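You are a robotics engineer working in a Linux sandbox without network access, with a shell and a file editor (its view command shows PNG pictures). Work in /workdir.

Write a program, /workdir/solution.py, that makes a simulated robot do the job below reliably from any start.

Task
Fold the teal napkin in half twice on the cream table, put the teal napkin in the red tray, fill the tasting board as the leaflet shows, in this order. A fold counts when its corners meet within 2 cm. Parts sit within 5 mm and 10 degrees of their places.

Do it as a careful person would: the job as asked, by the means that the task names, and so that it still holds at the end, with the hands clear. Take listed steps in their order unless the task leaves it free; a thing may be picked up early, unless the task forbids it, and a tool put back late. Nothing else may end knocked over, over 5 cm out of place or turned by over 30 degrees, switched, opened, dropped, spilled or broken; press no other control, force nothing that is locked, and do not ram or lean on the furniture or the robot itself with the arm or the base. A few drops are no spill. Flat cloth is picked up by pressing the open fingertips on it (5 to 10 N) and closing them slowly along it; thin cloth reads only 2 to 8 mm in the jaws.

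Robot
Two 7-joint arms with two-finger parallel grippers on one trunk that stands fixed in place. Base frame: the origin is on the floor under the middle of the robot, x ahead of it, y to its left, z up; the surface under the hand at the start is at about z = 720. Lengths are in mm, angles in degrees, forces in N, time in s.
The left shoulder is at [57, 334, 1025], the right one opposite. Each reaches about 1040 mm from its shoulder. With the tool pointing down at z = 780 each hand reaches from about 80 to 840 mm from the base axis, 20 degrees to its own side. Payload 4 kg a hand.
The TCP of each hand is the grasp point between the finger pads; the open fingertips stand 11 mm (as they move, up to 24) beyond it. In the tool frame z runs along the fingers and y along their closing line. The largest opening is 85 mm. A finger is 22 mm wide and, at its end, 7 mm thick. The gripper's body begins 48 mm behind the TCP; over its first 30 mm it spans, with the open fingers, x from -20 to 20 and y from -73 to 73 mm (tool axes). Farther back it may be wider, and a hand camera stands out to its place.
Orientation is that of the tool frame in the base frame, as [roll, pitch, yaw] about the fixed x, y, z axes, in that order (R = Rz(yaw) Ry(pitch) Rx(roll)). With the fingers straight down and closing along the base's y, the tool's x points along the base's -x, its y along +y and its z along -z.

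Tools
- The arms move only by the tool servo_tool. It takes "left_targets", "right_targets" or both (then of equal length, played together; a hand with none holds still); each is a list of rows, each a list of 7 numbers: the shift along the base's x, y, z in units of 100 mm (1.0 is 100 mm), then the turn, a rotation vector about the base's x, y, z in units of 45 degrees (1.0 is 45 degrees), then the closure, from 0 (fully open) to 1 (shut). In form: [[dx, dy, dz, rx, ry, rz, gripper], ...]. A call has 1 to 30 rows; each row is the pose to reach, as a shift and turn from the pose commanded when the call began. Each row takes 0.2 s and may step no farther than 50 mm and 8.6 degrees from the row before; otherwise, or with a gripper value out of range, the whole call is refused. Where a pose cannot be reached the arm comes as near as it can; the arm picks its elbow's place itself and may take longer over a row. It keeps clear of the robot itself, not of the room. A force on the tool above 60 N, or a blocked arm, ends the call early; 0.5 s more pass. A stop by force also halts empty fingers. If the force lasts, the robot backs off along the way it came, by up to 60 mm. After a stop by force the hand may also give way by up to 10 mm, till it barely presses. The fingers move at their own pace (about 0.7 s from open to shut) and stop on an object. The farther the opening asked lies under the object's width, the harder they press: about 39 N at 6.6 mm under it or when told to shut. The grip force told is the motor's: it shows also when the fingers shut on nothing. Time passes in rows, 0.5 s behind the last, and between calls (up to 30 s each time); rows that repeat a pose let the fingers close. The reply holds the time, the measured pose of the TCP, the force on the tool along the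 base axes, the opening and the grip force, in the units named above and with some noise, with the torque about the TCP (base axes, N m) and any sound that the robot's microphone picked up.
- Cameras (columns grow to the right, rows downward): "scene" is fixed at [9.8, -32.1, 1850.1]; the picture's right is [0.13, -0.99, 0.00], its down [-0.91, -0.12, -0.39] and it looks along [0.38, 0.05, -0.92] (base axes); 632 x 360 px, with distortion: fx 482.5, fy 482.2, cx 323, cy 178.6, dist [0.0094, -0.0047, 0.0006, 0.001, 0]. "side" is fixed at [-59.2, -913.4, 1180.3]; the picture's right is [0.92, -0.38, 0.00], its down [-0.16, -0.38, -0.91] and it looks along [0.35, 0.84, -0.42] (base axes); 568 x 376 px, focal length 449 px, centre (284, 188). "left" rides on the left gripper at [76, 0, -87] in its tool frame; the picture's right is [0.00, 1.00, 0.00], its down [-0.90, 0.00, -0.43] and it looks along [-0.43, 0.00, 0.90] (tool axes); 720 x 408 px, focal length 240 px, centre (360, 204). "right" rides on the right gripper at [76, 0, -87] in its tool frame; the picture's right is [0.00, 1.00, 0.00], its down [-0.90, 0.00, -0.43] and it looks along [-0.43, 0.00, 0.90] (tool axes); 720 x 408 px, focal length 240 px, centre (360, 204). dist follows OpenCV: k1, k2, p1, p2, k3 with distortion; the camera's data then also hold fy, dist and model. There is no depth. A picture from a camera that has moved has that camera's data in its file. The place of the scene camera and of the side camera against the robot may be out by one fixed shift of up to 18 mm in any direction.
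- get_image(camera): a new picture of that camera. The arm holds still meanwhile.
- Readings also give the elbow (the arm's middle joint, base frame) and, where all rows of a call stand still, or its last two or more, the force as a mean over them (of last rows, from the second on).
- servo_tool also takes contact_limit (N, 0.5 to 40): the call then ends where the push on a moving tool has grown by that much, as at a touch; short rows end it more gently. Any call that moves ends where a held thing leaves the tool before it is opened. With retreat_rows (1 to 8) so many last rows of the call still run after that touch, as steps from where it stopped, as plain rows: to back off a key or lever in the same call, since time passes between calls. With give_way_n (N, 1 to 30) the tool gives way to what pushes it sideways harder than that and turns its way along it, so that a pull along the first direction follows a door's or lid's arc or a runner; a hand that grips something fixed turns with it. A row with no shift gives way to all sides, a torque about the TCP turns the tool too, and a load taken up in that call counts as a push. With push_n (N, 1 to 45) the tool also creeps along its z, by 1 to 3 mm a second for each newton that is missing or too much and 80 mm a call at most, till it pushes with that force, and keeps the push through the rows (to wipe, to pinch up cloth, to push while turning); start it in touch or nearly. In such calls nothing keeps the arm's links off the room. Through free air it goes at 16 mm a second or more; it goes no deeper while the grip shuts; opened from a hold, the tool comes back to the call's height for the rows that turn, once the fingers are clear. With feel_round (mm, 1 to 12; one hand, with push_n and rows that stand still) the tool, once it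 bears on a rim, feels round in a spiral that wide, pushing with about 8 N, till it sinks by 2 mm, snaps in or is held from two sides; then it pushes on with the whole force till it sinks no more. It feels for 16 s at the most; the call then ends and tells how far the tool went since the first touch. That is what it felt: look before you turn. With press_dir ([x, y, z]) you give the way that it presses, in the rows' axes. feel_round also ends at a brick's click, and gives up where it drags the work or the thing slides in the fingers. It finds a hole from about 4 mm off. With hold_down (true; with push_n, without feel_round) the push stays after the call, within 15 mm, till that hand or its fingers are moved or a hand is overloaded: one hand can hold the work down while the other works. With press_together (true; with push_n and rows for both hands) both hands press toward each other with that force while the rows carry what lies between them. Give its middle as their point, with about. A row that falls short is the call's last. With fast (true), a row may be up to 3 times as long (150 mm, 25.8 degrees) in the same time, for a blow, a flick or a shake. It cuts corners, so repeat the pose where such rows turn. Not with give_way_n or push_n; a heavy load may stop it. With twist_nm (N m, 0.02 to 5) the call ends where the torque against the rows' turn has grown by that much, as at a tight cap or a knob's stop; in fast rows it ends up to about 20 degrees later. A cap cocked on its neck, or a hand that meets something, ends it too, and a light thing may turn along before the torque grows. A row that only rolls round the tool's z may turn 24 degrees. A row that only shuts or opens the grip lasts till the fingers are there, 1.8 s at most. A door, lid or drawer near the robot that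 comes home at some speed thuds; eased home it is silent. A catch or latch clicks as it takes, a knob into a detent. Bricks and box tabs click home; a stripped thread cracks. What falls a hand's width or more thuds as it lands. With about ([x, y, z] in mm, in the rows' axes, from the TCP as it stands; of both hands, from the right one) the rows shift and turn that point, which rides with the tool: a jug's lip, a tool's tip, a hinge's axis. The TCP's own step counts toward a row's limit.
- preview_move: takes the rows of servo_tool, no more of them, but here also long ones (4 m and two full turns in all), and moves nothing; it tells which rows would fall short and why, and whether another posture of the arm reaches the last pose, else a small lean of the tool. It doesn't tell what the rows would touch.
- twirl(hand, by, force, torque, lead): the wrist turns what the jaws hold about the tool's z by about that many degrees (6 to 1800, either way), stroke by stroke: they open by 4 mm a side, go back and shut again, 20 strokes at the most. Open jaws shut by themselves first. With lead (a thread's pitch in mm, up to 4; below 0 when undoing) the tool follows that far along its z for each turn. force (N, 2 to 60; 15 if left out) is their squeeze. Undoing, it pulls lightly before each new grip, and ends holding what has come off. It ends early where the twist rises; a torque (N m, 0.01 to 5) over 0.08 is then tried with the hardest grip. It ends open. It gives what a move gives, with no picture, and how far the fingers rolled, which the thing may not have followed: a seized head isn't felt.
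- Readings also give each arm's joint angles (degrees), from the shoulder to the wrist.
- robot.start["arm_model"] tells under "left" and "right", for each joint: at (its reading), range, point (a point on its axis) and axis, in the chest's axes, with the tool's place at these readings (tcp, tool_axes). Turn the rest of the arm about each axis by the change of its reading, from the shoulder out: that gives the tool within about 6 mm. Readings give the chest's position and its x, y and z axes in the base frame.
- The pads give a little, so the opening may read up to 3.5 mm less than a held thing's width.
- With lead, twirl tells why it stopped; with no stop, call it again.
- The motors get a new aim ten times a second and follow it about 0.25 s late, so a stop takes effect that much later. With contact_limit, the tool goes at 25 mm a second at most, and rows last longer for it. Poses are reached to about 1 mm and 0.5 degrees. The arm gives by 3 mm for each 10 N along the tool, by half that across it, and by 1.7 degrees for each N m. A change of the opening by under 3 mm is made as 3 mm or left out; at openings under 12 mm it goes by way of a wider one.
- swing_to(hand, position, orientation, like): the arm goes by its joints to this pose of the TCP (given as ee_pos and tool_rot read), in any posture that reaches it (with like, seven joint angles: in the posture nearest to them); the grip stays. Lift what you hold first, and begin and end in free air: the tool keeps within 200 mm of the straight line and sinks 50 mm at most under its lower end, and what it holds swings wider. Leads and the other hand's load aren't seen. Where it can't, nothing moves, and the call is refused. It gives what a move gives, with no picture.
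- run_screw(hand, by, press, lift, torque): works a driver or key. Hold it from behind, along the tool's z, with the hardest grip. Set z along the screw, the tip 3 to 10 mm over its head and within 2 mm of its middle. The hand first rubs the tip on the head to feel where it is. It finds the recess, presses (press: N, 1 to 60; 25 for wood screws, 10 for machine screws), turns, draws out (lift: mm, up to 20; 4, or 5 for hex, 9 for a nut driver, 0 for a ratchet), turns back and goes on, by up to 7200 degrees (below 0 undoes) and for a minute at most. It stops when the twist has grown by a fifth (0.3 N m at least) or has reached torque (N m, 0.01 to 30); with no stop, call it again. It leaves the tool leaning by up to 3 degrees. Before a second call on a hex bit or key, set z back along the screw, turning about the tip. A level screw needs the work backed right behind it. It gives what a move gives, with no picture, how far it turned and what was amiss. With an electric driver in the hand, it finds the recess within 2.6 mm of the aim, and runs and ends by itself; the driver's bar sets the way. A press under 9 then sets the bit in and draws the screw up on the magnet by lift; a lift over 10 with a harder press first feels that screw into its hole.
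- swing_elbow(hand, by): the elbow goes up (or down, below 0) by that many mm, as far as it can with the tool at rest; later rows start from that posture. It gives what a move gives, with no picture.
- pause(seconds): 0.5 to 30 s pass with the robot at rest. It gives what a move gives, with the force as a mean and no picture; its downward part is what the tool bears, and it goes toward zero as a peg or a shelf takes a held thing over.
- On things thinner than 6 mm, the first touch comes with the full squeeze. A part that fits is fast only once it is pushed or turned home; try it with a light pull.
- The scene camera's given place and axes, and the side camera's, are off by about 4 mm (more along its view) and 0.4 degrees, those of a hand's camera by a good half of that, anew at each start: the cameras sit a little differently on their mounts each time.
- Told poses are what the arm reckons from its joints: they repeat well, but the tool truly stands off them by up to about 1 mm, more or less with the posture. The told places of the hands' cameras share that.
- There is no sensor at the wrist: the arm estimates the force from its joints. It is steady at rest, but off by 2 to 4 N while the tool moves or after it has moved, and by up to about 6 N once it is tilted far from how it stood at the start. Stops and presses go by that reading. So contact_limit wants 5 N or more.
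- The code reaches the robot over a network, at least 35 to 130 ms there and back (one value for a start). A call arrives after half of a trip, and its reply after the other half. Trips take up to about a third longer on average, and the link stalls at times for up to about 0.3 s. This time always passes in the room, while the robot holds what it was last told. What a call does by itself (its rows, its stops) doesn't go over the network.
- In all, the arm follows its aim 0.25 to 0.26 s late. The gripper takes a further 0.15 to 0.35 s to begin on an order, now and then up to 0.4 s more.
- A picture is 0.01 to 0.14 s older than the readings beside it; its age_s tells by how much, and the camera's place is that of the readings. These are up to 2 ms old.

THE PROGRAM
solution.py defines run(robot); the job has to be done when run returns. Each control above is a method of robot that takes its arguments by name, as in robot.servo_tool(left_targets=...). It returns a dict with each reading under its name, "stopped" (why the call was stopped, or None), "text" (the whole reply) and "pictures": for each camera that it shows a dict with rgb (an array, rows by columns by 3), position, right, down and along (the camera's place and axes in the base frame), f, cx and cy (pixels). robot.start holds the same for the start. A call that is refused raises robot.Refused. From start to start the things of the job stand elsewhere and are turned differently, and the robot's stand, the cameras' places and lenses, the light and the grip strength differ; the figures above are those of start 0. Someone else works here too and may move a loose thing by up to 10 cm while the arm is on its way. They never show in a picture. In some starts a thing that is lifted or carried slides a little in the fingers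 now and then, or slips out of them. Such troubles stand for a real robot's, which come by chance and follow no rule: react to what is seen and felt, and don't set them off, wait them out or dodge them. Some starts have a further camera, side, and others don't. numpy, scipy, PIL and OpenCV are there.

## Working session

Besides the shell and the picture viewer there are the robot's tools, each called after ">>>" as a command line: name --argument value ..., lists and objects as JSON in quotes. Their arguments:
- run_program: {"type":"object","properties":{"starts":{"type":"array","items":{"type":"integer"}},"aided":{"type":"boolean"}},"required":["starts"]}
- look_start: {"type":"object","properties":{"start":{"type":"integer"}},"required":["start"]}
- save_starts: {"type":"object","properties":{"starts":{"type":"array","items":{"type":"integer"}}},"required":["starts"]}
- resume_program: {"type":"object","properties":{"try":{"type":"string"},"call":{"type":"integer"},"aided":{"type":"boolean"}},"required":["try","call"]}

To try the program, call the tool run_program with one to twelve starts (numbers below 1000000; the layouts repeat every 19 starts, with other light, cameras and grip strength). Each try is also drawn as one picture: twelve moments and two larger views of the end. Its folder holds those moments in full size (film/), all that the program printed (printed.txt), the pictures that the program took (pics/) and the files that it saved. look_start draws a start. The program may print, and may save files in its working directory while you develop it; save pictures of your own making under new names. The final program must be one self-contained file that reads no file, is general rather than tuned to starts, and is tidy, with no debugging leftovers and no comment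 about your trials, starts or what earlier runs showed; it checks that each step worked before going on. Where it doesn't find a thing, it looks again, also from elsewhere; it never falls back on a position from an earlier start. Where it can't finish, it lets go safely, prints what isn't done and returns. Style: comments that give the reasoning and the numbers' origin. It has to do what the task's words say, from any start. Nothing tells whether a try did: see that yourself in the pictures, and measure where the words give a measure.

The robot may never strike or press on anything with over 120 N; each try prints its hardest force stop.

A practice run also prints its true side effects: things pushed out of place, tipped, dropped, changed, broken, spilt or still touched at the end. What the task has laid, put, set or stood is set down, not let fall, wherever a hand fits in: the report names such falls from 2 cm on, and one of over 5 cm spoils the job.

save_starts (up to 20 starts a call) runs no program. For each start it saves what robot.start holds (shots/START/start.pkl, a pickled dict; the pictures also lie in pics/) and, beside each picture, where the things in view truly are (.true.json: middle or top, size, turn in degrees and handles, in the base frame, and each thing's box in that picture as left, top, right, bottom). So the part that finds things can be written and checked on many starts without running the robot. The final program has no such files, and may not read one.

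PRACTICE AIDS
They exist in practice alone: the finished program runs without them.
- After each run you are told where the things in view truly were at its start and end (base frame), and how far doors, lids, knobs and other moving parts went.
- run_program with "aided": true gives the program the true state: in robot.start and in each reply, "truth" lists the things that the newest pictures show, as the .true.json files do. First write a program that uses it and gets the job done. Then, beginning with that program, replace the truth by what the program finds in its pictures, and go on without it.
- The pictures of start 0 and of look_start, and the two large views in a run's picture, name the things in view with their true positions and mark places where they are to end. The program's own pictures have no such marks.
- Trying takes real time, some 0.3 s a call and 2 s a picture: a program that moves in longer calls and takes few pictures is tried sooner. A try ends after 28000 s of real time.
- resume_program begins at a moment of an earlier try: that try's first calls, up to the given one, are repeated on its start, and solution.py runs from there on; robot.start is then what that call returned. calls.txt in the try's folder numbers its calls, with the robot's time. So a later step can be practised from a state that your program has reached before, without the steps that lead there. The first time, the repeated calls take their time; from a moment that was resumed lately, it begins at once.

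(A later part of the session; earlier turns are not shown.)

>>> run_program --starts '[0,1,2,5,6,7,10,12,14,15,16,18]' --aided true

```text
start 0: the program ran to its end; ended at 100 s after 43 calls; force stops 0; side effects: tf napkin is still touched; picture: runs/023_start0/film.png
truly, at the start (base frame, mm): teal napkin middle [493.0, -136.0, 740.0], its own corners [[496.0, -26.0, 721.0], [550.0, -143.0, 739.0], [552.0, -195.0, 721.0], [437.0, -163.0, 721.0]], 21% lying open; cream table top [505.0, -100.0, 720.0], turned -90.0 degrees; red tray top [384.0, -403.0, 724.0], turned -84.0 degrees; vanilla taster middle [428.0, 224.0, 750.0], turned 161.0 degrees; wafer roll middle [557.0, 356.0, 762.0], turned -95.0 degrees; gelato spoon middle [547.0, 237.0, 771.0], turned -95.0 degrees; strawberry taster middle [460.0, 82.0, 750.0], turned -44.0 degrees; wafer roll middle [554.0, 317.0, 762.0], turned -95.0 degrees; gelato spoon middle [543.0, 197.0, 771.0], turned -95.0 degrees; chocolate taster middle [466.0, 393.0, 750.0], turned 99.0 degrees; wafer roll middle [550.0, 277.0, 762.0], turned -95.0 degrees; gelato spoon middle [540.0, 157.0, 771.0], turned -95.0 degrees; table number middle [536.0, 117.0, 771.0], turned -95.0 degrees; garnish rack middle [547.0, 237.0, 734.0], turned -95.0 degrees; tasting leaflet middle [699.0, 310.0, 853.0], turned -90.0 degrees; tasting board middle [330.0, 225.0, 730.0], turned -90.0 degrees
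truly, at the end (base frame, mm): teal napkin middle [528.0, -224.0, 775.0], its own corners [[520.0, -460.0, 872.0], [473.0, -243.0, 722.0], [533.0, 22.0, 756.0], [513.0, -268.0, 721.0]], 24% lying open; cream table top [505.0, -100.0, 720.0], turned -90.0 degrees; red tray top [384.0, -403.0, 724.0], turned -84.0 degrees; vanilla taster middle [428.0, 224.0, 750.0], turned 161.0 degrees; wafer roll middle [557.0, 356.0, 762.0], turned -95.0 degrees; gelato spoon middle [547.0, 237.0, 771.0], turned -95.0 degrees; strawberry taster middle [460.0, 82.0, 750.0], turned -44.0 degrees; wafer roll middle [554.0, 317.0, 762.0], turned -95.0 degrees; gelato spoon middle [543.0, 197.0, 771.0], turned -95.0 degrees; chocolate taster middle [466.0, 393.0, 750.0], turned 99.0 degrees; wafer roll middle [550.0, 277.0, 762.0], turned -95.0 degrees; gelato spoon middle [540.0, 157.0, 771.0], turned -95.0 degrees; table number middle [536.0, 117.0, 771.0], turned -95.0 degrees; red tray middle [384.0, -403.0, 730.0], turned -84.0 degrees; garnish rack middle [547.0, 237.0, 734.0], turned -95.0 degrees; tasting board middle [330.0, 225.0, 730.0], turned -90.0 degrees

start 1: the program ran to its end; ended at 95 s after 43 calls; force stops 0; side effects: tf napkin is still touched; picture: runs/023_start1/film.png
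truly, at the start (base frame, mm): teal napkin middle [507.0, -193.0, 739.0], its own corners [[541.0, -91.0, 721.0], [561.0, -199.0, 721.0], [555.0, -270.0, 724.0], [454.0, -186.0, 720.0]], 20% lying open; cream table top [655.0, -150.0, 720.0], turned -90.0 degrees; red tray top [736.0, -493.0, 724.0], turned -129.0 degrees; vanilla taster middle [578.0, 171.0, 750.0], turned 170.0 degrees; wafer roll middle [680.0, 295.0, 762.0], turned -90.0 degrees; gelato spoon middle [680.0, 175.0, 771.0], turned -90.0 degrees; strawberry taster middle [688.0, -39.0, 750.0], turned -178.0 degrees; wafer roll middle [680.0, 255.0, 762.0], turned -90.0 degrees; gelato spoon middle [680.0, 135.0, 771.0], turned -90.0 degrees; chocolate taster middle [565.0, -16.0, 750.0], turned -111.0 degrees; wafer roll middle [680.0, 215.0, 762.0], turned -90.0 degrees; gelato spoon middle [680.0, 95.0, 771.0], turned -90.0 degrees; table number middle [680.0, 55.0, 771.0], turned -90.0 degrees; tasting board middle [480.0, 175.0, 730.0], turned -90.0 degrees; garnish rack middle [680.0, 175.0, 734.0], turned -90.0 degrees; tasting leaflet middle [849.0, 208.0, 853.0], turned -89.0 degrees
truly, at the end (base frame, mm): teal napkin middle [529.0, -356.0, 775.0], its own corners [[514.0, -586.0, 871.0], [432.0, -386.0, 721.0], [556.0, -112.0, 736.0], [505.0, -360.0, 722.0]], 28% lying open; cream table top [655.0, -150.0, 720.0], turned -90.0 degrees; red tray top [736.0, -493.0, 724.0], turned -129.0 degrees; vanilla taster middle [578.0, 171.0, 750.0], turned 170.0 degrees; wafer roll middle [680.0, 295.0, 762.0], turned -90.0 degrees; gelato spoon middle [680.0, 175.0, 771.0], turned -90.0 degrees; strawberry taster middle [688.0, -39.0, 750.0], turned -178.0 degrees; wafer roll middle [680.0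, 255.0, 762.0], turned -90.0 degrees; gelato spoon middle [680.0, 135.0, 771.0], turned -90.0 degrees; chocolate taster middle [565.0, -16.0, 750.0], turned -111.0 degrees; wafer roll middle [680.0, 215.0, 762.0], turned -90.0 degrees; gelato spoon middle [680.0, 95.0, 771.0], turned -90.0 degrees; table number middle [680.0, 55.0, 771.0], turned -90.0 degrees; red tray middle [736.0, -493.0, 730.0], turned -129.0 degrees; tasting board middle [480.0, 175.0, 730.0], turned -90.0 degrees; garnish rack middle [680.0, 175.0, 734.0], turned -90.0 degrees

start 2: the program ran to its end; ended at 104 s after 43 calls; force stops 0; side effects: tf napkin is still touched; picture: runs/023_start2/film.png
truly, at the start (base frame, mm): teal napkin middle [542.0, -59.0, 744.0], its own corners [[565.0, 52.0, 721.0], [595.0, -68.0, 721.0], [599.0, -140.0, 721.0], [452.0, -46.0, 721.0]], 22% lying open; cream table top [655.0, -50.0, 720.0], turned -90.0 degrees; red tray top [677.0, -361.0, 724.0], turned -80.0 degrees; vanilla taster middle [579.0, 274.0, 750.0], turned -81.0 degrees; wafer roll middle [697.0, 405.0, 762.0], turned -91.0 degrees; gelato spoon middle [695.0, 285.0, 771.0], turned -91.0 degrees; strawberry taster middle [594.0, 84.0, 750.0], turned -123.0 degrees; wafer roll middle [697.0, 365.0, 762.0], turned -91.0 degrees; gelato spoon middle [694.0, 245.0, 771.0], turned -91.0 degrees; chocolate taster middle [579.0, 384.0, 750.0], turned -68.0 degrees; wafer roll middle [696.0, 325.0, 762.0], turned -91.0 degrees; gelato spoon middle [693.0, 205.0, 771.0], turned -91.0 degrees; table number middle [693.0, 165.0, 771.0], turned -91.0 degrees
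truly, at the end (base frame, mm): teal napkin middle [470.0, -208.0, 771.0], its own corners [[492.0, -437.0, 848.0], [450.0, -232.0, 721.0], [446.0, 31.0, 735.0], [544.0, -219.0, 727.0]], 20% lying open; cream table top [655.0, -50.0, 720.0], turned -90.0 degrees; red tray top [677.0, -361.0, 724.0], turned -80.0 degrees; vanilla taster middle [579.0, 274.0, 750.0], turned -81.0 degrees; wafer roll middle [697.0, 405.0, 762.0], turned -91.0 degrees; gelato spoon middle [695.0, 285.0, 771.0], turned -91.0 degrees; strawberry taster middle [594.0, 84.0, 750.0], turned -123.0 degrees; wafer roll middle [697.0, 365.0, 762.0], turned -91.0 degrees; gelato spoon middle [694.0, 245.0, 771.0], turned -91.0 degrees; chocolate taster middle [579.0, 384.0, 750.0], turned -68.0 degrees; wafer roll middle [696.0, 325.0, 762.0], turned -91.0 degrees; gelato spoon middle [693.0, 205.0, 771.0], turned -91.0 degrees; table number middle [693.0, 165.0, 771.0], turned -91.0 degrees; red tray middle [677.0, -361.0, 730.0], turned -80.0 degrees; tasting board middle [480.0, 275.0, 730.0], turned -90.0 degrees; garnish rack middle [695.0, 285.0, 734.0], turned -91.0 degrees

start 5: the program ran to its end; ended at 93 s after 43 calls; force stops 0; side effects: tf napkin is still touched; picture: runs/023_start5/film.png
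truly, at the start (base frame, mm): teal napkin middle [542.0, -125.0, 739.0], its own corners [[556.0, -10.0, 721.0], [589.0, -93.0, 721.0], [606.0, -191.0, 728.0], [436.0, -125.0, 723.0]], 23% lying open; cream table top [555.0, -50.0, 720.0], turned -90.0 degrees; red tray top [421.0, -356.0, 724.0], turned -77.0 degrees; vanilla taster middle [495.0, 397.0, 750.0], turned 45.0 degrees; wafer roll middle [604.0, 402.0, 762.0], turned -94.0 degrees; gelato spoon middle [595.0, 282.0, 771.0], turned -94.0 degrees; strawberry taster middle [423.0, 85.0, 750.0], turned -46.0 degrees; wafer roll middle [601.0, 362.0, 762.0], turned -94.0 degrees; gelato spoon middle [593.0, 242.0, 771.0], turned -94.0 degrees; chocolate taster middle [507.0, 251.0, 750.0], turned -51.0 degrees; wafer roll middle [598.0, 322.0, 762.0], turned -94.0 degrees; gelato spoon middle [590.0, 202.0, 771.0], turned -94.0 degrees; table number middle [587.0, 162.0, 771.0], turned -94.0 degrees; garnish rack middle [595.0, 282.0, 734.0], turned -94.0 degrees; tasting leaflet middle [749.0, 360.0, 853.0], turned -90.0 degrees; tasting board middle [380.0, 275.0, 730.0], turned -90.0 degrees
truly, at the end (base frame, mm): teal napkin middle [461.0, -230.0, 753.0], its own corners [[517.0, -473.0, 765.0], [497.0, -206.0, 721.0], [354.0, -6.0, 777.0], [550.0, -191.0, 725.0]], 28% lying open; cream table top [555.0, -50.0, 720.0], turned -90.0 degrees; red tray top [421.0, -356.0, 724.0], turned -77.0 degrees; vanilla taster middle [495.0, 397.0, 750.0], turned 45.0 degrees; wafer roll middle [604.0, 402.0, 762.0], turned -94.0 degrees; gelato spoon middle [595.0, 282.0, 771.0], turned -94.0 degrees; strawberry taster middle [423.0, 85.0, 750.0], turned -46.0 degrees; wafer roll middle [601.0, 362.0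, 762.0], turned -94.0 degrees; gelato spoon middle [593.0, 242.0, 771.0], turned -94.0 degrees; chocolate taster middle [507.0, 251.0, 750.0], turned -51.0 degrees; wafer roll middle [598.0, 322.0, 762.0], turned -94.0 degrees; gelato spoon middle [590.0, 202.0, 771.0], turned -94.0 degrees; table number middle [587.0, 162.0, 771.0], turned -94.0 degrees; red tray middle [421.0, -356.0, 730.0], turned -77.0 degrees; tasting board middle [380.0, 275.0, 730.0], turned -90.0 degrees; garnish rack middle [595.0, 282.0, 734.0], turned -94.0 degrees

start 6: the program ran to its end; ended at 104 s after 43 calls; force stops 0; side effects: tf napkin is still touched; picture: runs/023_start6/film.png
truly, at the start (base frame, mm): teal napkin middle [512.0, -33.0, 739.0], its own corners [[510.0, 83.0, 721.0], [570.0, -5.0, 721.0], [580.0, -88.0, 737.0], [467.0, -85.0, 721.0]], 23% lying open; cream table top [555.0, 0.0, 720.0], turned -90.0 degrees; red tray top [622.0, -353.0, 724.0], turned -94.0 degrees; vanilla taster middle [476.0, 358.0, 750.0], turned 22.0 degrees; wafer roll middle [582.0, 487.0, 762.0], turned -84.0 degrees; gelato spoon middle [595.0, 368.0, 771.0], turned -84.0 degrees; strawberry taster middle [643.0, 97.0, 750.0], turned -72.0 degrees; wafer roll middle [586.0, 447.0, 762.0], turned -84.0 degrees; gelato spoon middle [599.0, 328.0, 771.0], turned -84.0 degrees; chocolate taster middle [529.0, 142.0, 750.0], turned -161.0 degrees; wafer roll middle [590.0, 408.0, 762.0], turned -84.0 degrees; gelato spoon middle [603.0, 288.0, 771.0], turned -84.0 degrees; table number middle [608.0, 248.0, 771.0], turned -84.0 degrees; garnish rack middle [595.0, 368.0, 734.0], turned -84.0 degrees; tasting board middle [380.0, 325.0, 730.0], turned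 -90.0 degrees; tasting leaflet middle [748.0, 409.0, 853.0], turned -90.0 degrees
truly, at the end (base frame, mm): teal napkin middle [420.0, -214.0, 755.0], its own corners [[429.0, -463.0, 762.0], [415.0, -214.0, 721.0], [393.0, 35.0, 777.0], [433.0, -215.0, 721.0]], 21% lying open; cream table top [555.0, 0.0, 720.0], turned -90.0 degrees; red tray top [622.0, -353.0, 724.0], turned -94.0 degrees; vanilla taster middle [476.0, 358.0, 750.0], turned 22.0 degrees; wafer roll middle [582.0, 487.0, 762.0], turned -84.0 degrees; gelato spoon middle [595.0, 368.0, 771.0], turned -84.0 degrees; strawberry taster middle [643.0, 97.0, 750.0], turned -72.0 degrees; wafer roll middle [586.0, 447.0, 762.0], turned -84.0 degrees; gelato spoon middle [599.0, 328.0, 771.0], turned -84.0 degrees; chocolate taster middle [524.0, 239.0, 750.0], turned -156.0 degrees; wafer roll middle [590.0, 408.0, 762.0], turned -84.0 degrees; gelato spoon middle [603.0, 288.0, 771.0], turned -84.0 degrees; table number middle [608.0, 248.0, 771.0], turned -84.0 degrees; red tray middle [622.0, -353.0, 730.0], turned -94.0 degrees; tasting board middle [380.0, 325.0, 730.0], turned -90.0 degrees; garnish rack middle [595.0, 368.0, 734.0], turned -84.0 degrees

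start 7: the program ran to its end; ended at 120 s after 43 calls; force stops 0; side effects: tf napkin is still touched; picture: runs/023_start7/film.png
truly, at the start (base frame, mm): teal napkin middle [458.0, -115.0, 739.0], its own corners [[509.0, -18.0, 721.0], [508.0, -132.0, 721.0], [484.0, -206.0, 722.0], [391.0, -106.0, 721.0]], 20% lying open; cream table top [555.0, -50.0, 720.0], turned -90.0 degrees; red tray top [553.0, -381.0, 724.0], turned -125.0 degrees; vanilla taster middle [553.0, 89.0, 750.0], turned -26.0 degrees; wafer roll middle [587.0, 403.0, 762.0], turned -92.0 degrees; gelato spoon middle [583.0, 283.0, 771.0], turned -92.0 degrees; strawberry taster middle [484.0, 229.0, 750.0], turned 124.0 degrees; wafer roll middle [586.0, 363.0, 762.0], turned -92.0 degrees; gelato spoon middle [582.0, 243.0, 771.0], turned -92.0 degrees; chocolate taster middle [479.0, 314.0, 750.0], turned 39.0 degrees; wafer roll middle [584.0, 323.0, 762.0], turned -92.0 degrees; gelato spoon middle [580.0, 203.0, 771.0], turned -92.0 degrees; table number middle [579.0, 163.0, 771.0], turned -92.0 degrees; garnish rack middle [583.0, 283.0, 734.0], turned -92.0 degrees; tasting board middle [380.0, 275.0, 730.0], turned -90.0 degrees; red tray middle [553.0, -381.0, 730.0], turned -125.0 degrees
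truly, at the end (base frame, mm): teal napkin middle [427.0, -227.0, 751.0], its own corners [[431.0, -481.0, 759.0], [330.0, -241.0, 721.0], [424.0, 21.0, 784.0], [471.0, -207.0, 731.0]], 26% lying open; cream table top [555.0, -50.0, 720.0], turned -90.0 degrees; red tray top [553.0, -381.0, 724.0], turned -125.0 degrees; vanilla taster middle [553.0, 89.0, 750.0], turned -26.0 degrees; wafer roll middle [587.0, 403.0, 762.0], turned -92.0 degrees; gelato spoon middle [583.0, 283.0, 771.0], turned -92.0 degrees; strawberry taster middle [484.0, 229.0, 750.0], turned 124.0 degrees; wafer roll middle [586.0, 363.0, 762.0], turned -92.0 degrees; gelato spoon middle [582.0, 243.0, 771.0], turned -92.0 degrees; chocolate taster middle [479.0, 314.0, 750.0], turned 39.0 degrees; wafer roll middle [584.0, 323.0, 762.0], turned -92.0 degrees; gelato spoon middle [580.0, 203.0, 771.0], turned -92.0 degrees; table number middle [579.0, 163.0, 771.0], turned -92.0 degrees; red tray middle [553.0, -381.0, 730.0], turned -125.0 degrees; tasting board middle [380.0, 275.0, 730.0], turned -90.0 degrees; garnish rack middle [583.0, 283.0, 734.0], turned -92.0 degrees

start 10: the program ran to its end; ended at 101 s after 43 calls; force stops 0; side effects: tf napkin is still touched; picture: runs/023_start10/film.png
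truly, at the start (base frame, mm): teal napkin middle [588.0, -138.0, 740.0], its own corners [[598.0, -18.0, 721.0], [652.0, -113.0, 721.0], [630.0, -250.0, 741.0], [494.0, -143.0, 721.0]], 24% lying open; cream table top [655.0, -50.0, 720.0], turned -90.0 degrees; red tray top [741.0, -284.0, 724.0], turned -93.0 degrees; vanilla taster middle [618.0, 370.0, 750.0], turned -86.0 degrees; wafer roll middle [659.0, 298.0, 762.0], turned -85.0 degrees; gelato spoon middle [669.0, 179.0, 771.0], turned -85.0 degrees; strawberry taster middle [494.0, 73.0, 750.0], turned -112.0 degrees; wafer roll middle [662.0, 259.0, 762.0], turned -85.0 degrees; gelato spoon middle [672.0, 139.0, 771.0], turned -85.0 degrees; chocolate taster middle [573.0, 85.0, 750.0], turned 101.0 degrees; wafer roll middle [666.0, 219.0, 762.0], turned -85.0 degrees; gelato spoon middle [676.0, 99.0, 771.0], turned -85.0 degrees; table number middle [679.0, 59.0, 771.0], turned -85.0 degrees; tasting board middle [480.0, 275.0, 730.0], turned -90.0 degrees; red tray middle [741.0, -284.0, 730.0], turned -93.0 degrees; garnish rack middle [669.0, 179.0, 734.0], turned -85.0 degrees
truly, at the end (base frame, mm): teal napkin middle [529.0, -253.0, 773.0], its own corners [[499.0, -487.0, 869.0], [469.0, -278.0, 721.0], [575.0, -11.0, 740.0], [505.0, -255.0, 739.0]], 24% lying open; cream table top [655.0, -50.0, 720.0], turned -90.0 degrees; red tray top [741.0, -284.0, 724.0], turned -93.0 degrees; vanilla taster middle [618.0, 370.0, 750.0], turned -86.0 degrees; wafer roll middle [659.0, 298.0, 762.0], turned -85.0 degrees; gelato spoon middle [669.0, 179.0, 771.0], turned -85.0 degrees; strawberry taster middle [494.0, 73.0, 750.0], turned -112.0 degrees; wafer roll middle [662.0, 259.0, 762.0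], turned -85.0 degrees; gelato spoon middle [672.0, 139.0, 771.0], turned -85.0 degrees; chocolate taster middle [573.0, 85.0, 750.0], turned 101.0 degrees; wafer roll middle [666.0, 219.0, 762.0], turned -85.0 degrees; gelato spoon middle [676.0, 99.0, 771.0], turned -85.0 degrees; table number middle [679.0, 59.0, 771.0], turned -85.0 degrees; garnish rack middle [669.0, 179.0, 734.0], turned -85.0 degrees; red tray middle [741.0, -284.0, 730.0], turned -93.0 degrees; tasting board middle [480.0, 275.0, 730.0], turned -90.0 degrees

start 12: the program ran to its end; ended at 106 s after 43 calls; force stops 0; side effects: tf napkin is still touched; picture: runs/023_start12/film.png
truly, at the start (base frame, mm): teal napkin middle [441.0, 6.0, 739.0], its own corners [[462.0, 109.0, 721.0], [499.0, 0.0, 721.0], [499.0, -73.0, 721.0], [361.0, -4.0, 721.0]], 22% lying open; cream table top [505.0, 0.0, 720.0], turned -90.0 degrees; red tray top [534.0, -298.0, 724.0], turned -87.0 degrees; vanilla taster middle [425.0, 345.0, 750.0], turned -78.0 degrees; wafer roll middle [534.0, 416.0, 762.0], turned -85.0 degrees; gelato spoon middle [544.0, 296.0, 771.0], turned -85.0 degrees; strawberry taster middle [442.0, 241.0, 750.0], turned 10.0 degrees; wafer roll middle [538.0, 376.0, 762.0], turned -85.0 degrees; gelato spoon middle [547.0, 256.0, 771.0], turned -85.0 degrees; chocolate taster middle [433.0, 520.0, 750.0], turned -49.0 degrees; wafer roll middle [541.0, 336.0, 762.0], turned -85.0 degrees; gelato spoon middle [550.0, 216.0, 771.0], turned -85.0 degrees; table number middle [553.0, 176.0, 771.0], turned -85.0 degrees; tasting leaflet middle [694.0, 423.0, 853.0], turned -90.0 degrees; garnish rack middle [544.0, 296.0, 734.0], turned -85.0 degrees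; tasting board middle [330.0, 325.0, 730.0], turned -90.0 degrees
truly, at the end (base frame, mm): teal napkin middle [352.0, -142.0, 768.0], its own corners [[363.0, -372.0, 872.0], [324.0, -166.0, 721.0], [338.0, 96.0, 741.0], [348.0, -153.0, 721.0]], 27% lying open; cream table top [505.0, 0.0, 720.0], turned -90.0 degrees; red tray top [534.0, -298.0, 724.0], turned -87.0 degrees; vanilla taster middle [425.0, 345.0, 750.0], turned -78.0 degrees; wafer roll middle [534.0, 416.0, 762.0], turned -85.0 degrees; gelato spoon middle [544.0, 296.0, 771.0], turned -85.0 degrees; strawberry taster middle [442.0, 241.0, 750.0], turned 10.0 degrees; wafer roll middle [538.0, 376.0, 762.0], turned -85.0 degrees; gelato spoon middle [547.0, 256.0, 771.0], turned -85.0 degrees; chocolate taster middle [433.0, 520.0, 750.0], turned -49.0 degrees; wafer roll middle [541.0, 336.0, 762.0], turned -85.0 degrees; gelato spoon middle [550.0, 216.0, 771.0], turned -85.0 degrees; table number middle [553.0, 176.0, 771.0], turned -85.0 degrees; red tray middle [534.0, -298.0, 730.0], turned -87.0 degrees; tasting board middle [330.0, 325.0, 730.0], turned -90.0 degrees; garnish rack middle [544.0, 296.0, 734.0], turned -85.0 degrees

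start 14: the program ran to its end; ended at 93 s after 43 calls; force stops 0; side effects: tf napkin is still touched; picture: runs/023_start14/film.png
truly, at the start (base frame, mm): teal napkin middle [423.0, -102.0, 739.0], its own corners [[463.0, -1.0, 722.0], [467.0, -107.0, 721.0], [434.0, -214.0, 721.0], [340.0, -65.0, 721.0]], 23% lying open; cream table top [505.0, -100.0, 720.0], turned -90.0 degrees; red tray top [465.0, -477.0, 724.0], turned -106.0 degrees; vanilla taster middle [472.0, 372.0, 750.0], turned -89.0 degrees; wafer roll middle [551.0, 352.0, 762.0], turned -92.0 degrees; gelato spoon middle [547.0, 232.0, 771.0], turned -92.0 degrees; strawberry taster middle [467.0, 100.0, 750.0], turned -32.0 degrees; wafer roll middle [550.0, 312.0, 762.0], turned -92.0 degrees; gelato spoon middle [546.0, 192.0, 771.0], turned -92.0 degrees; chocolate taster middle [441.0, 265.0, 750.0], turned 2.0 degrees; wafer roll middle [549.0, 272.0, 762.0], turned -92.0 degrees; gelato spoon middle [545.0, 152.0, 771.0], turned -92.0 degrees; table number middle [544.0, 112.0, 771.0], turned -92.0 degrees; garnish rack middle [547.0, 232.0, 734.0], turned -92.0 degrees; tasting leaflet middle [694.0, 302.0, 853.0], turned -90.0 degrees; tasting board middle [330.0, 225.0, 730.0], turned -90.0 degrees
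truly, at the end (base frame, mm): teal napkin middle [489.0, -223.0, 773.0], its own corners [[460.0, -453.0, 867.0], [431.0, -248.0, 721.0], [521.0, 19.0, 744.0], [499.0, -200.0, 736.0]], 23% lying open; cream table top [505.0, -100.0, 720.0], turned -90.0 degrees; red tray top [465.0, -477.0, 724.0], turned -106.0 degrees; vanilla taster middle [472.0, 372.0, 750.0], turned -89.0 degrees; wafer roll middle [551.0, 352.0, 762.0], turned -92.0 degrees; gelato spoon middle [547.0, 232.0, 771.0], turned -92.0 degrees; strawberry taster middle [467.0, 100.0, 750.0], turned -32.0 degrees; wafer roll middle [550.0, 312.0, 762.0], turned -92.0 degrees; gelato spoon middle [546.0, 192.0, 771.0], turned -92.0 degrees; chocolate taster middle [441.0, 265.0, 750.0], turned 2.0 degrees; wafer roll middle [549.0, 272.0, 762.0], turned -92.0 degrees; gelato spoon middle [545.0, 152.0, 771.0], turned -92.0 degrees; table number middle [544.0, 112.0, 771.0], turned -92.0 degrees; red tray middle [465.0, -477.0, 730.0], turned -106.0 degrees; garnish rack middle [547.0, 232.0, 734.0], turned -92.0 degrees; tasting board middle [330.0, 225.0, 730.0], turned -90.0 degrees

start 15: the program ran to its end; ended at 103 s after 43 calls; force stops 0; side effects: tf napkin is still touched; picture: runs/023_start15/film.png
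truly, at the start (base frame, mm): teal napkin middle [423.0, -144.0, 739.0], its own corners [[463.0, -40.0, 721.0], [467.0, -159.0, 721.0], [450.0, -233.0, 721.0], [359.0, -139.0, 721.0]], 20% lying open; cream table top [505.0, -100.0, 720.0], turned -90.0 degrees; red tray top [582.0, -417.0, 724.0], turned -107.0 degrees; vanilla taster middle [431.0, 245.0, 750.0], turned 162.0 degrees; wafer roll middle [534.0, 290.0, 762.0], turned -91.0 degrees; gelato spoon middle [532.0, 170.0, 771.0], turned -91.0 degrees; strawberry taster middle [381.0, 11.0, 750.0], turned 133.0 degrees; wafer roll middle [534.0, 250.0, 762.0], turned -91.0 degrees; gelato spoon middle [531.0, 130.0, 771.0], turned -91.0 degrees; chocolate taster middle [528.0, 411.0, 750.0], turned 159.0 degrees; wafer roll middle [533.0, 210.0, 762.0], turned -91.0 degrees; gelato spoon middle [531.0, 90.0, 771.0], turned -91.0 degrees; table number middle [530.0, 50.0, 771.0], turned -91.0 degrees; tasting leaflet middle [702.0, 297.0, 853.0], turned -90.0 degrees; garnish rack middle [532.0, 170.0, 734.0], turned -91.0 degrees; tasting board middle [330.0, 225.0, 730.0], turned -90.0 degrees
truly, at the end (base frame, mm): teal napkin middle [369.0, -303.0, 772.0], its own corners [[356.0, -538.0, 866.0], [281.0, -330.0, 721.0], [383.0, -59.0, 750.0], [370.0, -311.0, 721.0]], 25% lying open; cream table top [505.0, -100.0, 720.0], turned -90.0 degrees; red tray top [582.0, -417.0, 724.0], turned -107.0 degrees; vanilla taster middle [431.0, 245.0, 750.0], turned 162.0 degrees; wafer roll middle [534.0, 290.0, 762.0], turned -91.0 degrees; gelato spoon middle [532.0, 170.0, 771.0], turned -91.0 degrees; strawberry taster middle [381.0, 11.0, 750.0], turned 133.0 degrees; wafer roll middle [534.0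, 250.0, 762.0], turned -91.0 degrees; gelato spoon middle [531.0, 130.0, 771.0], turned -91.0 degrees; chocolate taster middle [528.0, 411.0, 750.0], turned 159.0 degrees; wafer roll middle [533.0, 210.0, 762.0], turned -91.0 degrees; gelato spoon middle [531.0, 90.0, 771.0], turned -91.0 degrees; table number middle [530.0, 50.0, 771.0], turned -91.0 degrees; red tray middle [582.0, -417.0, 730.0], turned -107.0 degrees; garnish rack middle [532.0, 170.0, 734.0], turned -91.0 degrees; tasting board middle [330.0, 225.0, 730.0], turned -90.0 degrees

start 16: the program ran to its end; ended at 105 s after 44 calls; force stops 0; side effects: tf napkin is still touched; picture: runs/023_start16/film.png
truly, at the start (base frame, mm): teal napkin middle [537.0, -74.0, 740.0], its own corners [[588.0, 44.0, 721.0], [589.0, -83.0, 721.0], [589.0, -176.0, 721.0], [446.0, -34.0, 726.0]], 25% lying open; cream table top [605.0, -100.0, 720.0], turned -90.0 degrees; red tray top [628.0, -392.0, 724.0], turned -68.0 degrees; vanilla taster middle [529.0, 180.0, 750.0], turned -154.0 degrees; wafer roll middle [645.0, 320.0, 762.0], turned -92.0 degrees; gelato spoon middle [640.0, 200.0, 771.0], turned -92.0 degrees; strawberry taster middle [468.0, 424.0, 750.0], turned -81.0 degrees; wafer roll middle [643.0, 280.0, 762.0], turned -92.0 degrees; gelato spoon middle [639.0, 160.0, 771.0], turned -92.0 degrees; chocolate taster middle [554.0, 290.0, 750.0], turned 44.0 degrees; wafer roll middle [642.0, 240.0, 762.0], turned -92.0 degrees; gelato spoon middle [637.0, 120.0, 771.0], turned -92.0 degrees; table number middle [636.0, 80.0, 771.0], turned -92.0 degrees; tasting board middle [430.0, 225.0, 730.0], turned -90.0 degrees; garnish rack middle [640.0, 200.0,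 734.0], turned -92.0 degrees; tasting leaflet middle [793.0, 311.0, 853.0], turned -92.0 degrees
truly, at the end (base frame, mm): teal napkin middle [467.0, -210.0, 773.0], its own corners [[471.0, -446.0, 872.0], [400.0, -223.0, 721.0], [453.0, 25.0, 750.0], [427.0, -262.0, 721.0]], 22% lying open; cream table top [605.0, -100.0, 720.0], turned -90.0 degrees; red tray top [628.0, -392.0, 724.0], turned -68.0 degrees; vanilla taster middle [529.0, 180.0, 750.0], turned -154.0 degrees; wafer roll middle [645.0, 320.0, 762.0], turned -92.0 degrees; gelato spoon middle [640.0, 200.0, 771.0], turned -92.0 degrees; strawberry taster middle [468.0, 424.0, 750.0], turned -81.0 degrees; wafer roll middle [643.0, 280.0, 762.0], turned -92.0 degrees; gelato spoon middle [639.0, 160.0, 771.0], turned -92.0 degrees; chocolate taster middle [554.0, 290.0, 750.0], turned 44.0 degrees; wafer roll middle [642.0, 240.0, 762.0], turned -92.0 degrees; gelato spoon middle [637.0, 120.0, 771.0], turned -92.0 degrees; table number middle [636.0, 80.0, 771.0], turned -92.0 degrees; red tray middle [628.0, -392.0, 730.0], turned -68.0 degrees; tasting board middle [430.0, 225.0, 730.0], turned -90.0 degrees; garnish rack middle [640.0, 200.0, 734.0], turned -92.0 degrees

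start 18: the program ran to its end; ended at 110 s after 43 calls; force stops 0; side effects: tf napkin is still touched; picture: runs/023_start18/film.png
truly, at the start (base frame, mm): teal napkin middle [452.0, -34.0, 738.0], its own corners [[484.0, 67.0, 721.0], [494.0, -44.0, 721.0], [479.0, -130.0, 721.0], [398.0, -29.0, 721.0]], 23% lying open; cream table top [555.0, -50.0, 720.0], turned -90.0 degrees; red tray top [596.0, -350.0, 724.0], turned -66.0 degrees; vanilla taster middle [418.0, 81.0, 750.0], turned 39.0 degrees; wafer roll middle [586.0, 377.0, 762.0], turned -90.0 degrees; gelato spoon middle [586.0, 257.0, 771.0], turned -90.0 degrees; strawberry taster middle [518.0, 446.0, 750.0], turned 93.0 degrees; wafer roll middle [586.0, 337.0, 762.0], turned -90.0 degrees; gelato spoon middle [585.0, 217.0, 771.0], turned -90.0 degrees; chocolate taster middle [504.0, 366.0, 750.0], turned 1.0 degrees; wafer roll middle [586.0, 297.0, 762.0], turned -90.0 degrees; gelato spoon middle [585.0, 177.0, 771.0], turned -90.0 degrees; table number middle [585.0, 137.0, 771.0], turned -90.0 degrees; tasting board middle [380.0, 275.0, 730.0], turned -90.0 degrees; garnish rack middle [586.0, 257.0, 734.0], turned -90.0 degrees; red tray middle [596.0, -350.0, 730.0], turned -66.0 degrees
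truly, at the end (base frame, mm): teal napkin middle [402.0, -207.0, 772.0], its own corners [[389.0, -444.0, 873.0], [326.0, -210.0, 721.0], [431.0, 39.0, 748.0], [378.0, -213.0, 742.0]], 23% lying open; cream table top [555.0, -50.0, 720.0], turned -90.0 degrees; red tray top [596.0, -350.0, 724.0], turned -66.0 degrees; vanilla taster middle [418.0, 81.0, 750.0], turned 39.0 degrees; wafer roll middle [586.0, 377.0, 762.0], turned -90.0 degrees; gelato spoon middle [586.0, 257.0, 771.0], turned -90.0 degrees; strawberry taster middle [518.0, 446.0, 750.0], turned 93.0 degrees; wafer roll middle [586.0, 337.0, 762.0], turned -90.0 degrees; gelato spoon middle [585.0, 217.0, 771.0], turned -90.0 degrees; chocolate taster middle [504.0, 366.0, 750.0], turned 1.0 degrees; wafer roll middle [586.0, 297.0, 762.0], turned -90.0 degrees; gelato spoon middle [585.0, 177.0, 771.0], turned -90.0 degrees; table number middle [585.0, 137.0, 771.0], turned -90.0 degrees; tasting board middle [380.0, 275.0, 730.0], turned -90.0 degrees; red tray middle [596.0, -350.0, 730.0], turned -66.0 degrees; garnish rack middle [586.0, 257.0, 734.0], turned -90.0 degrees
```

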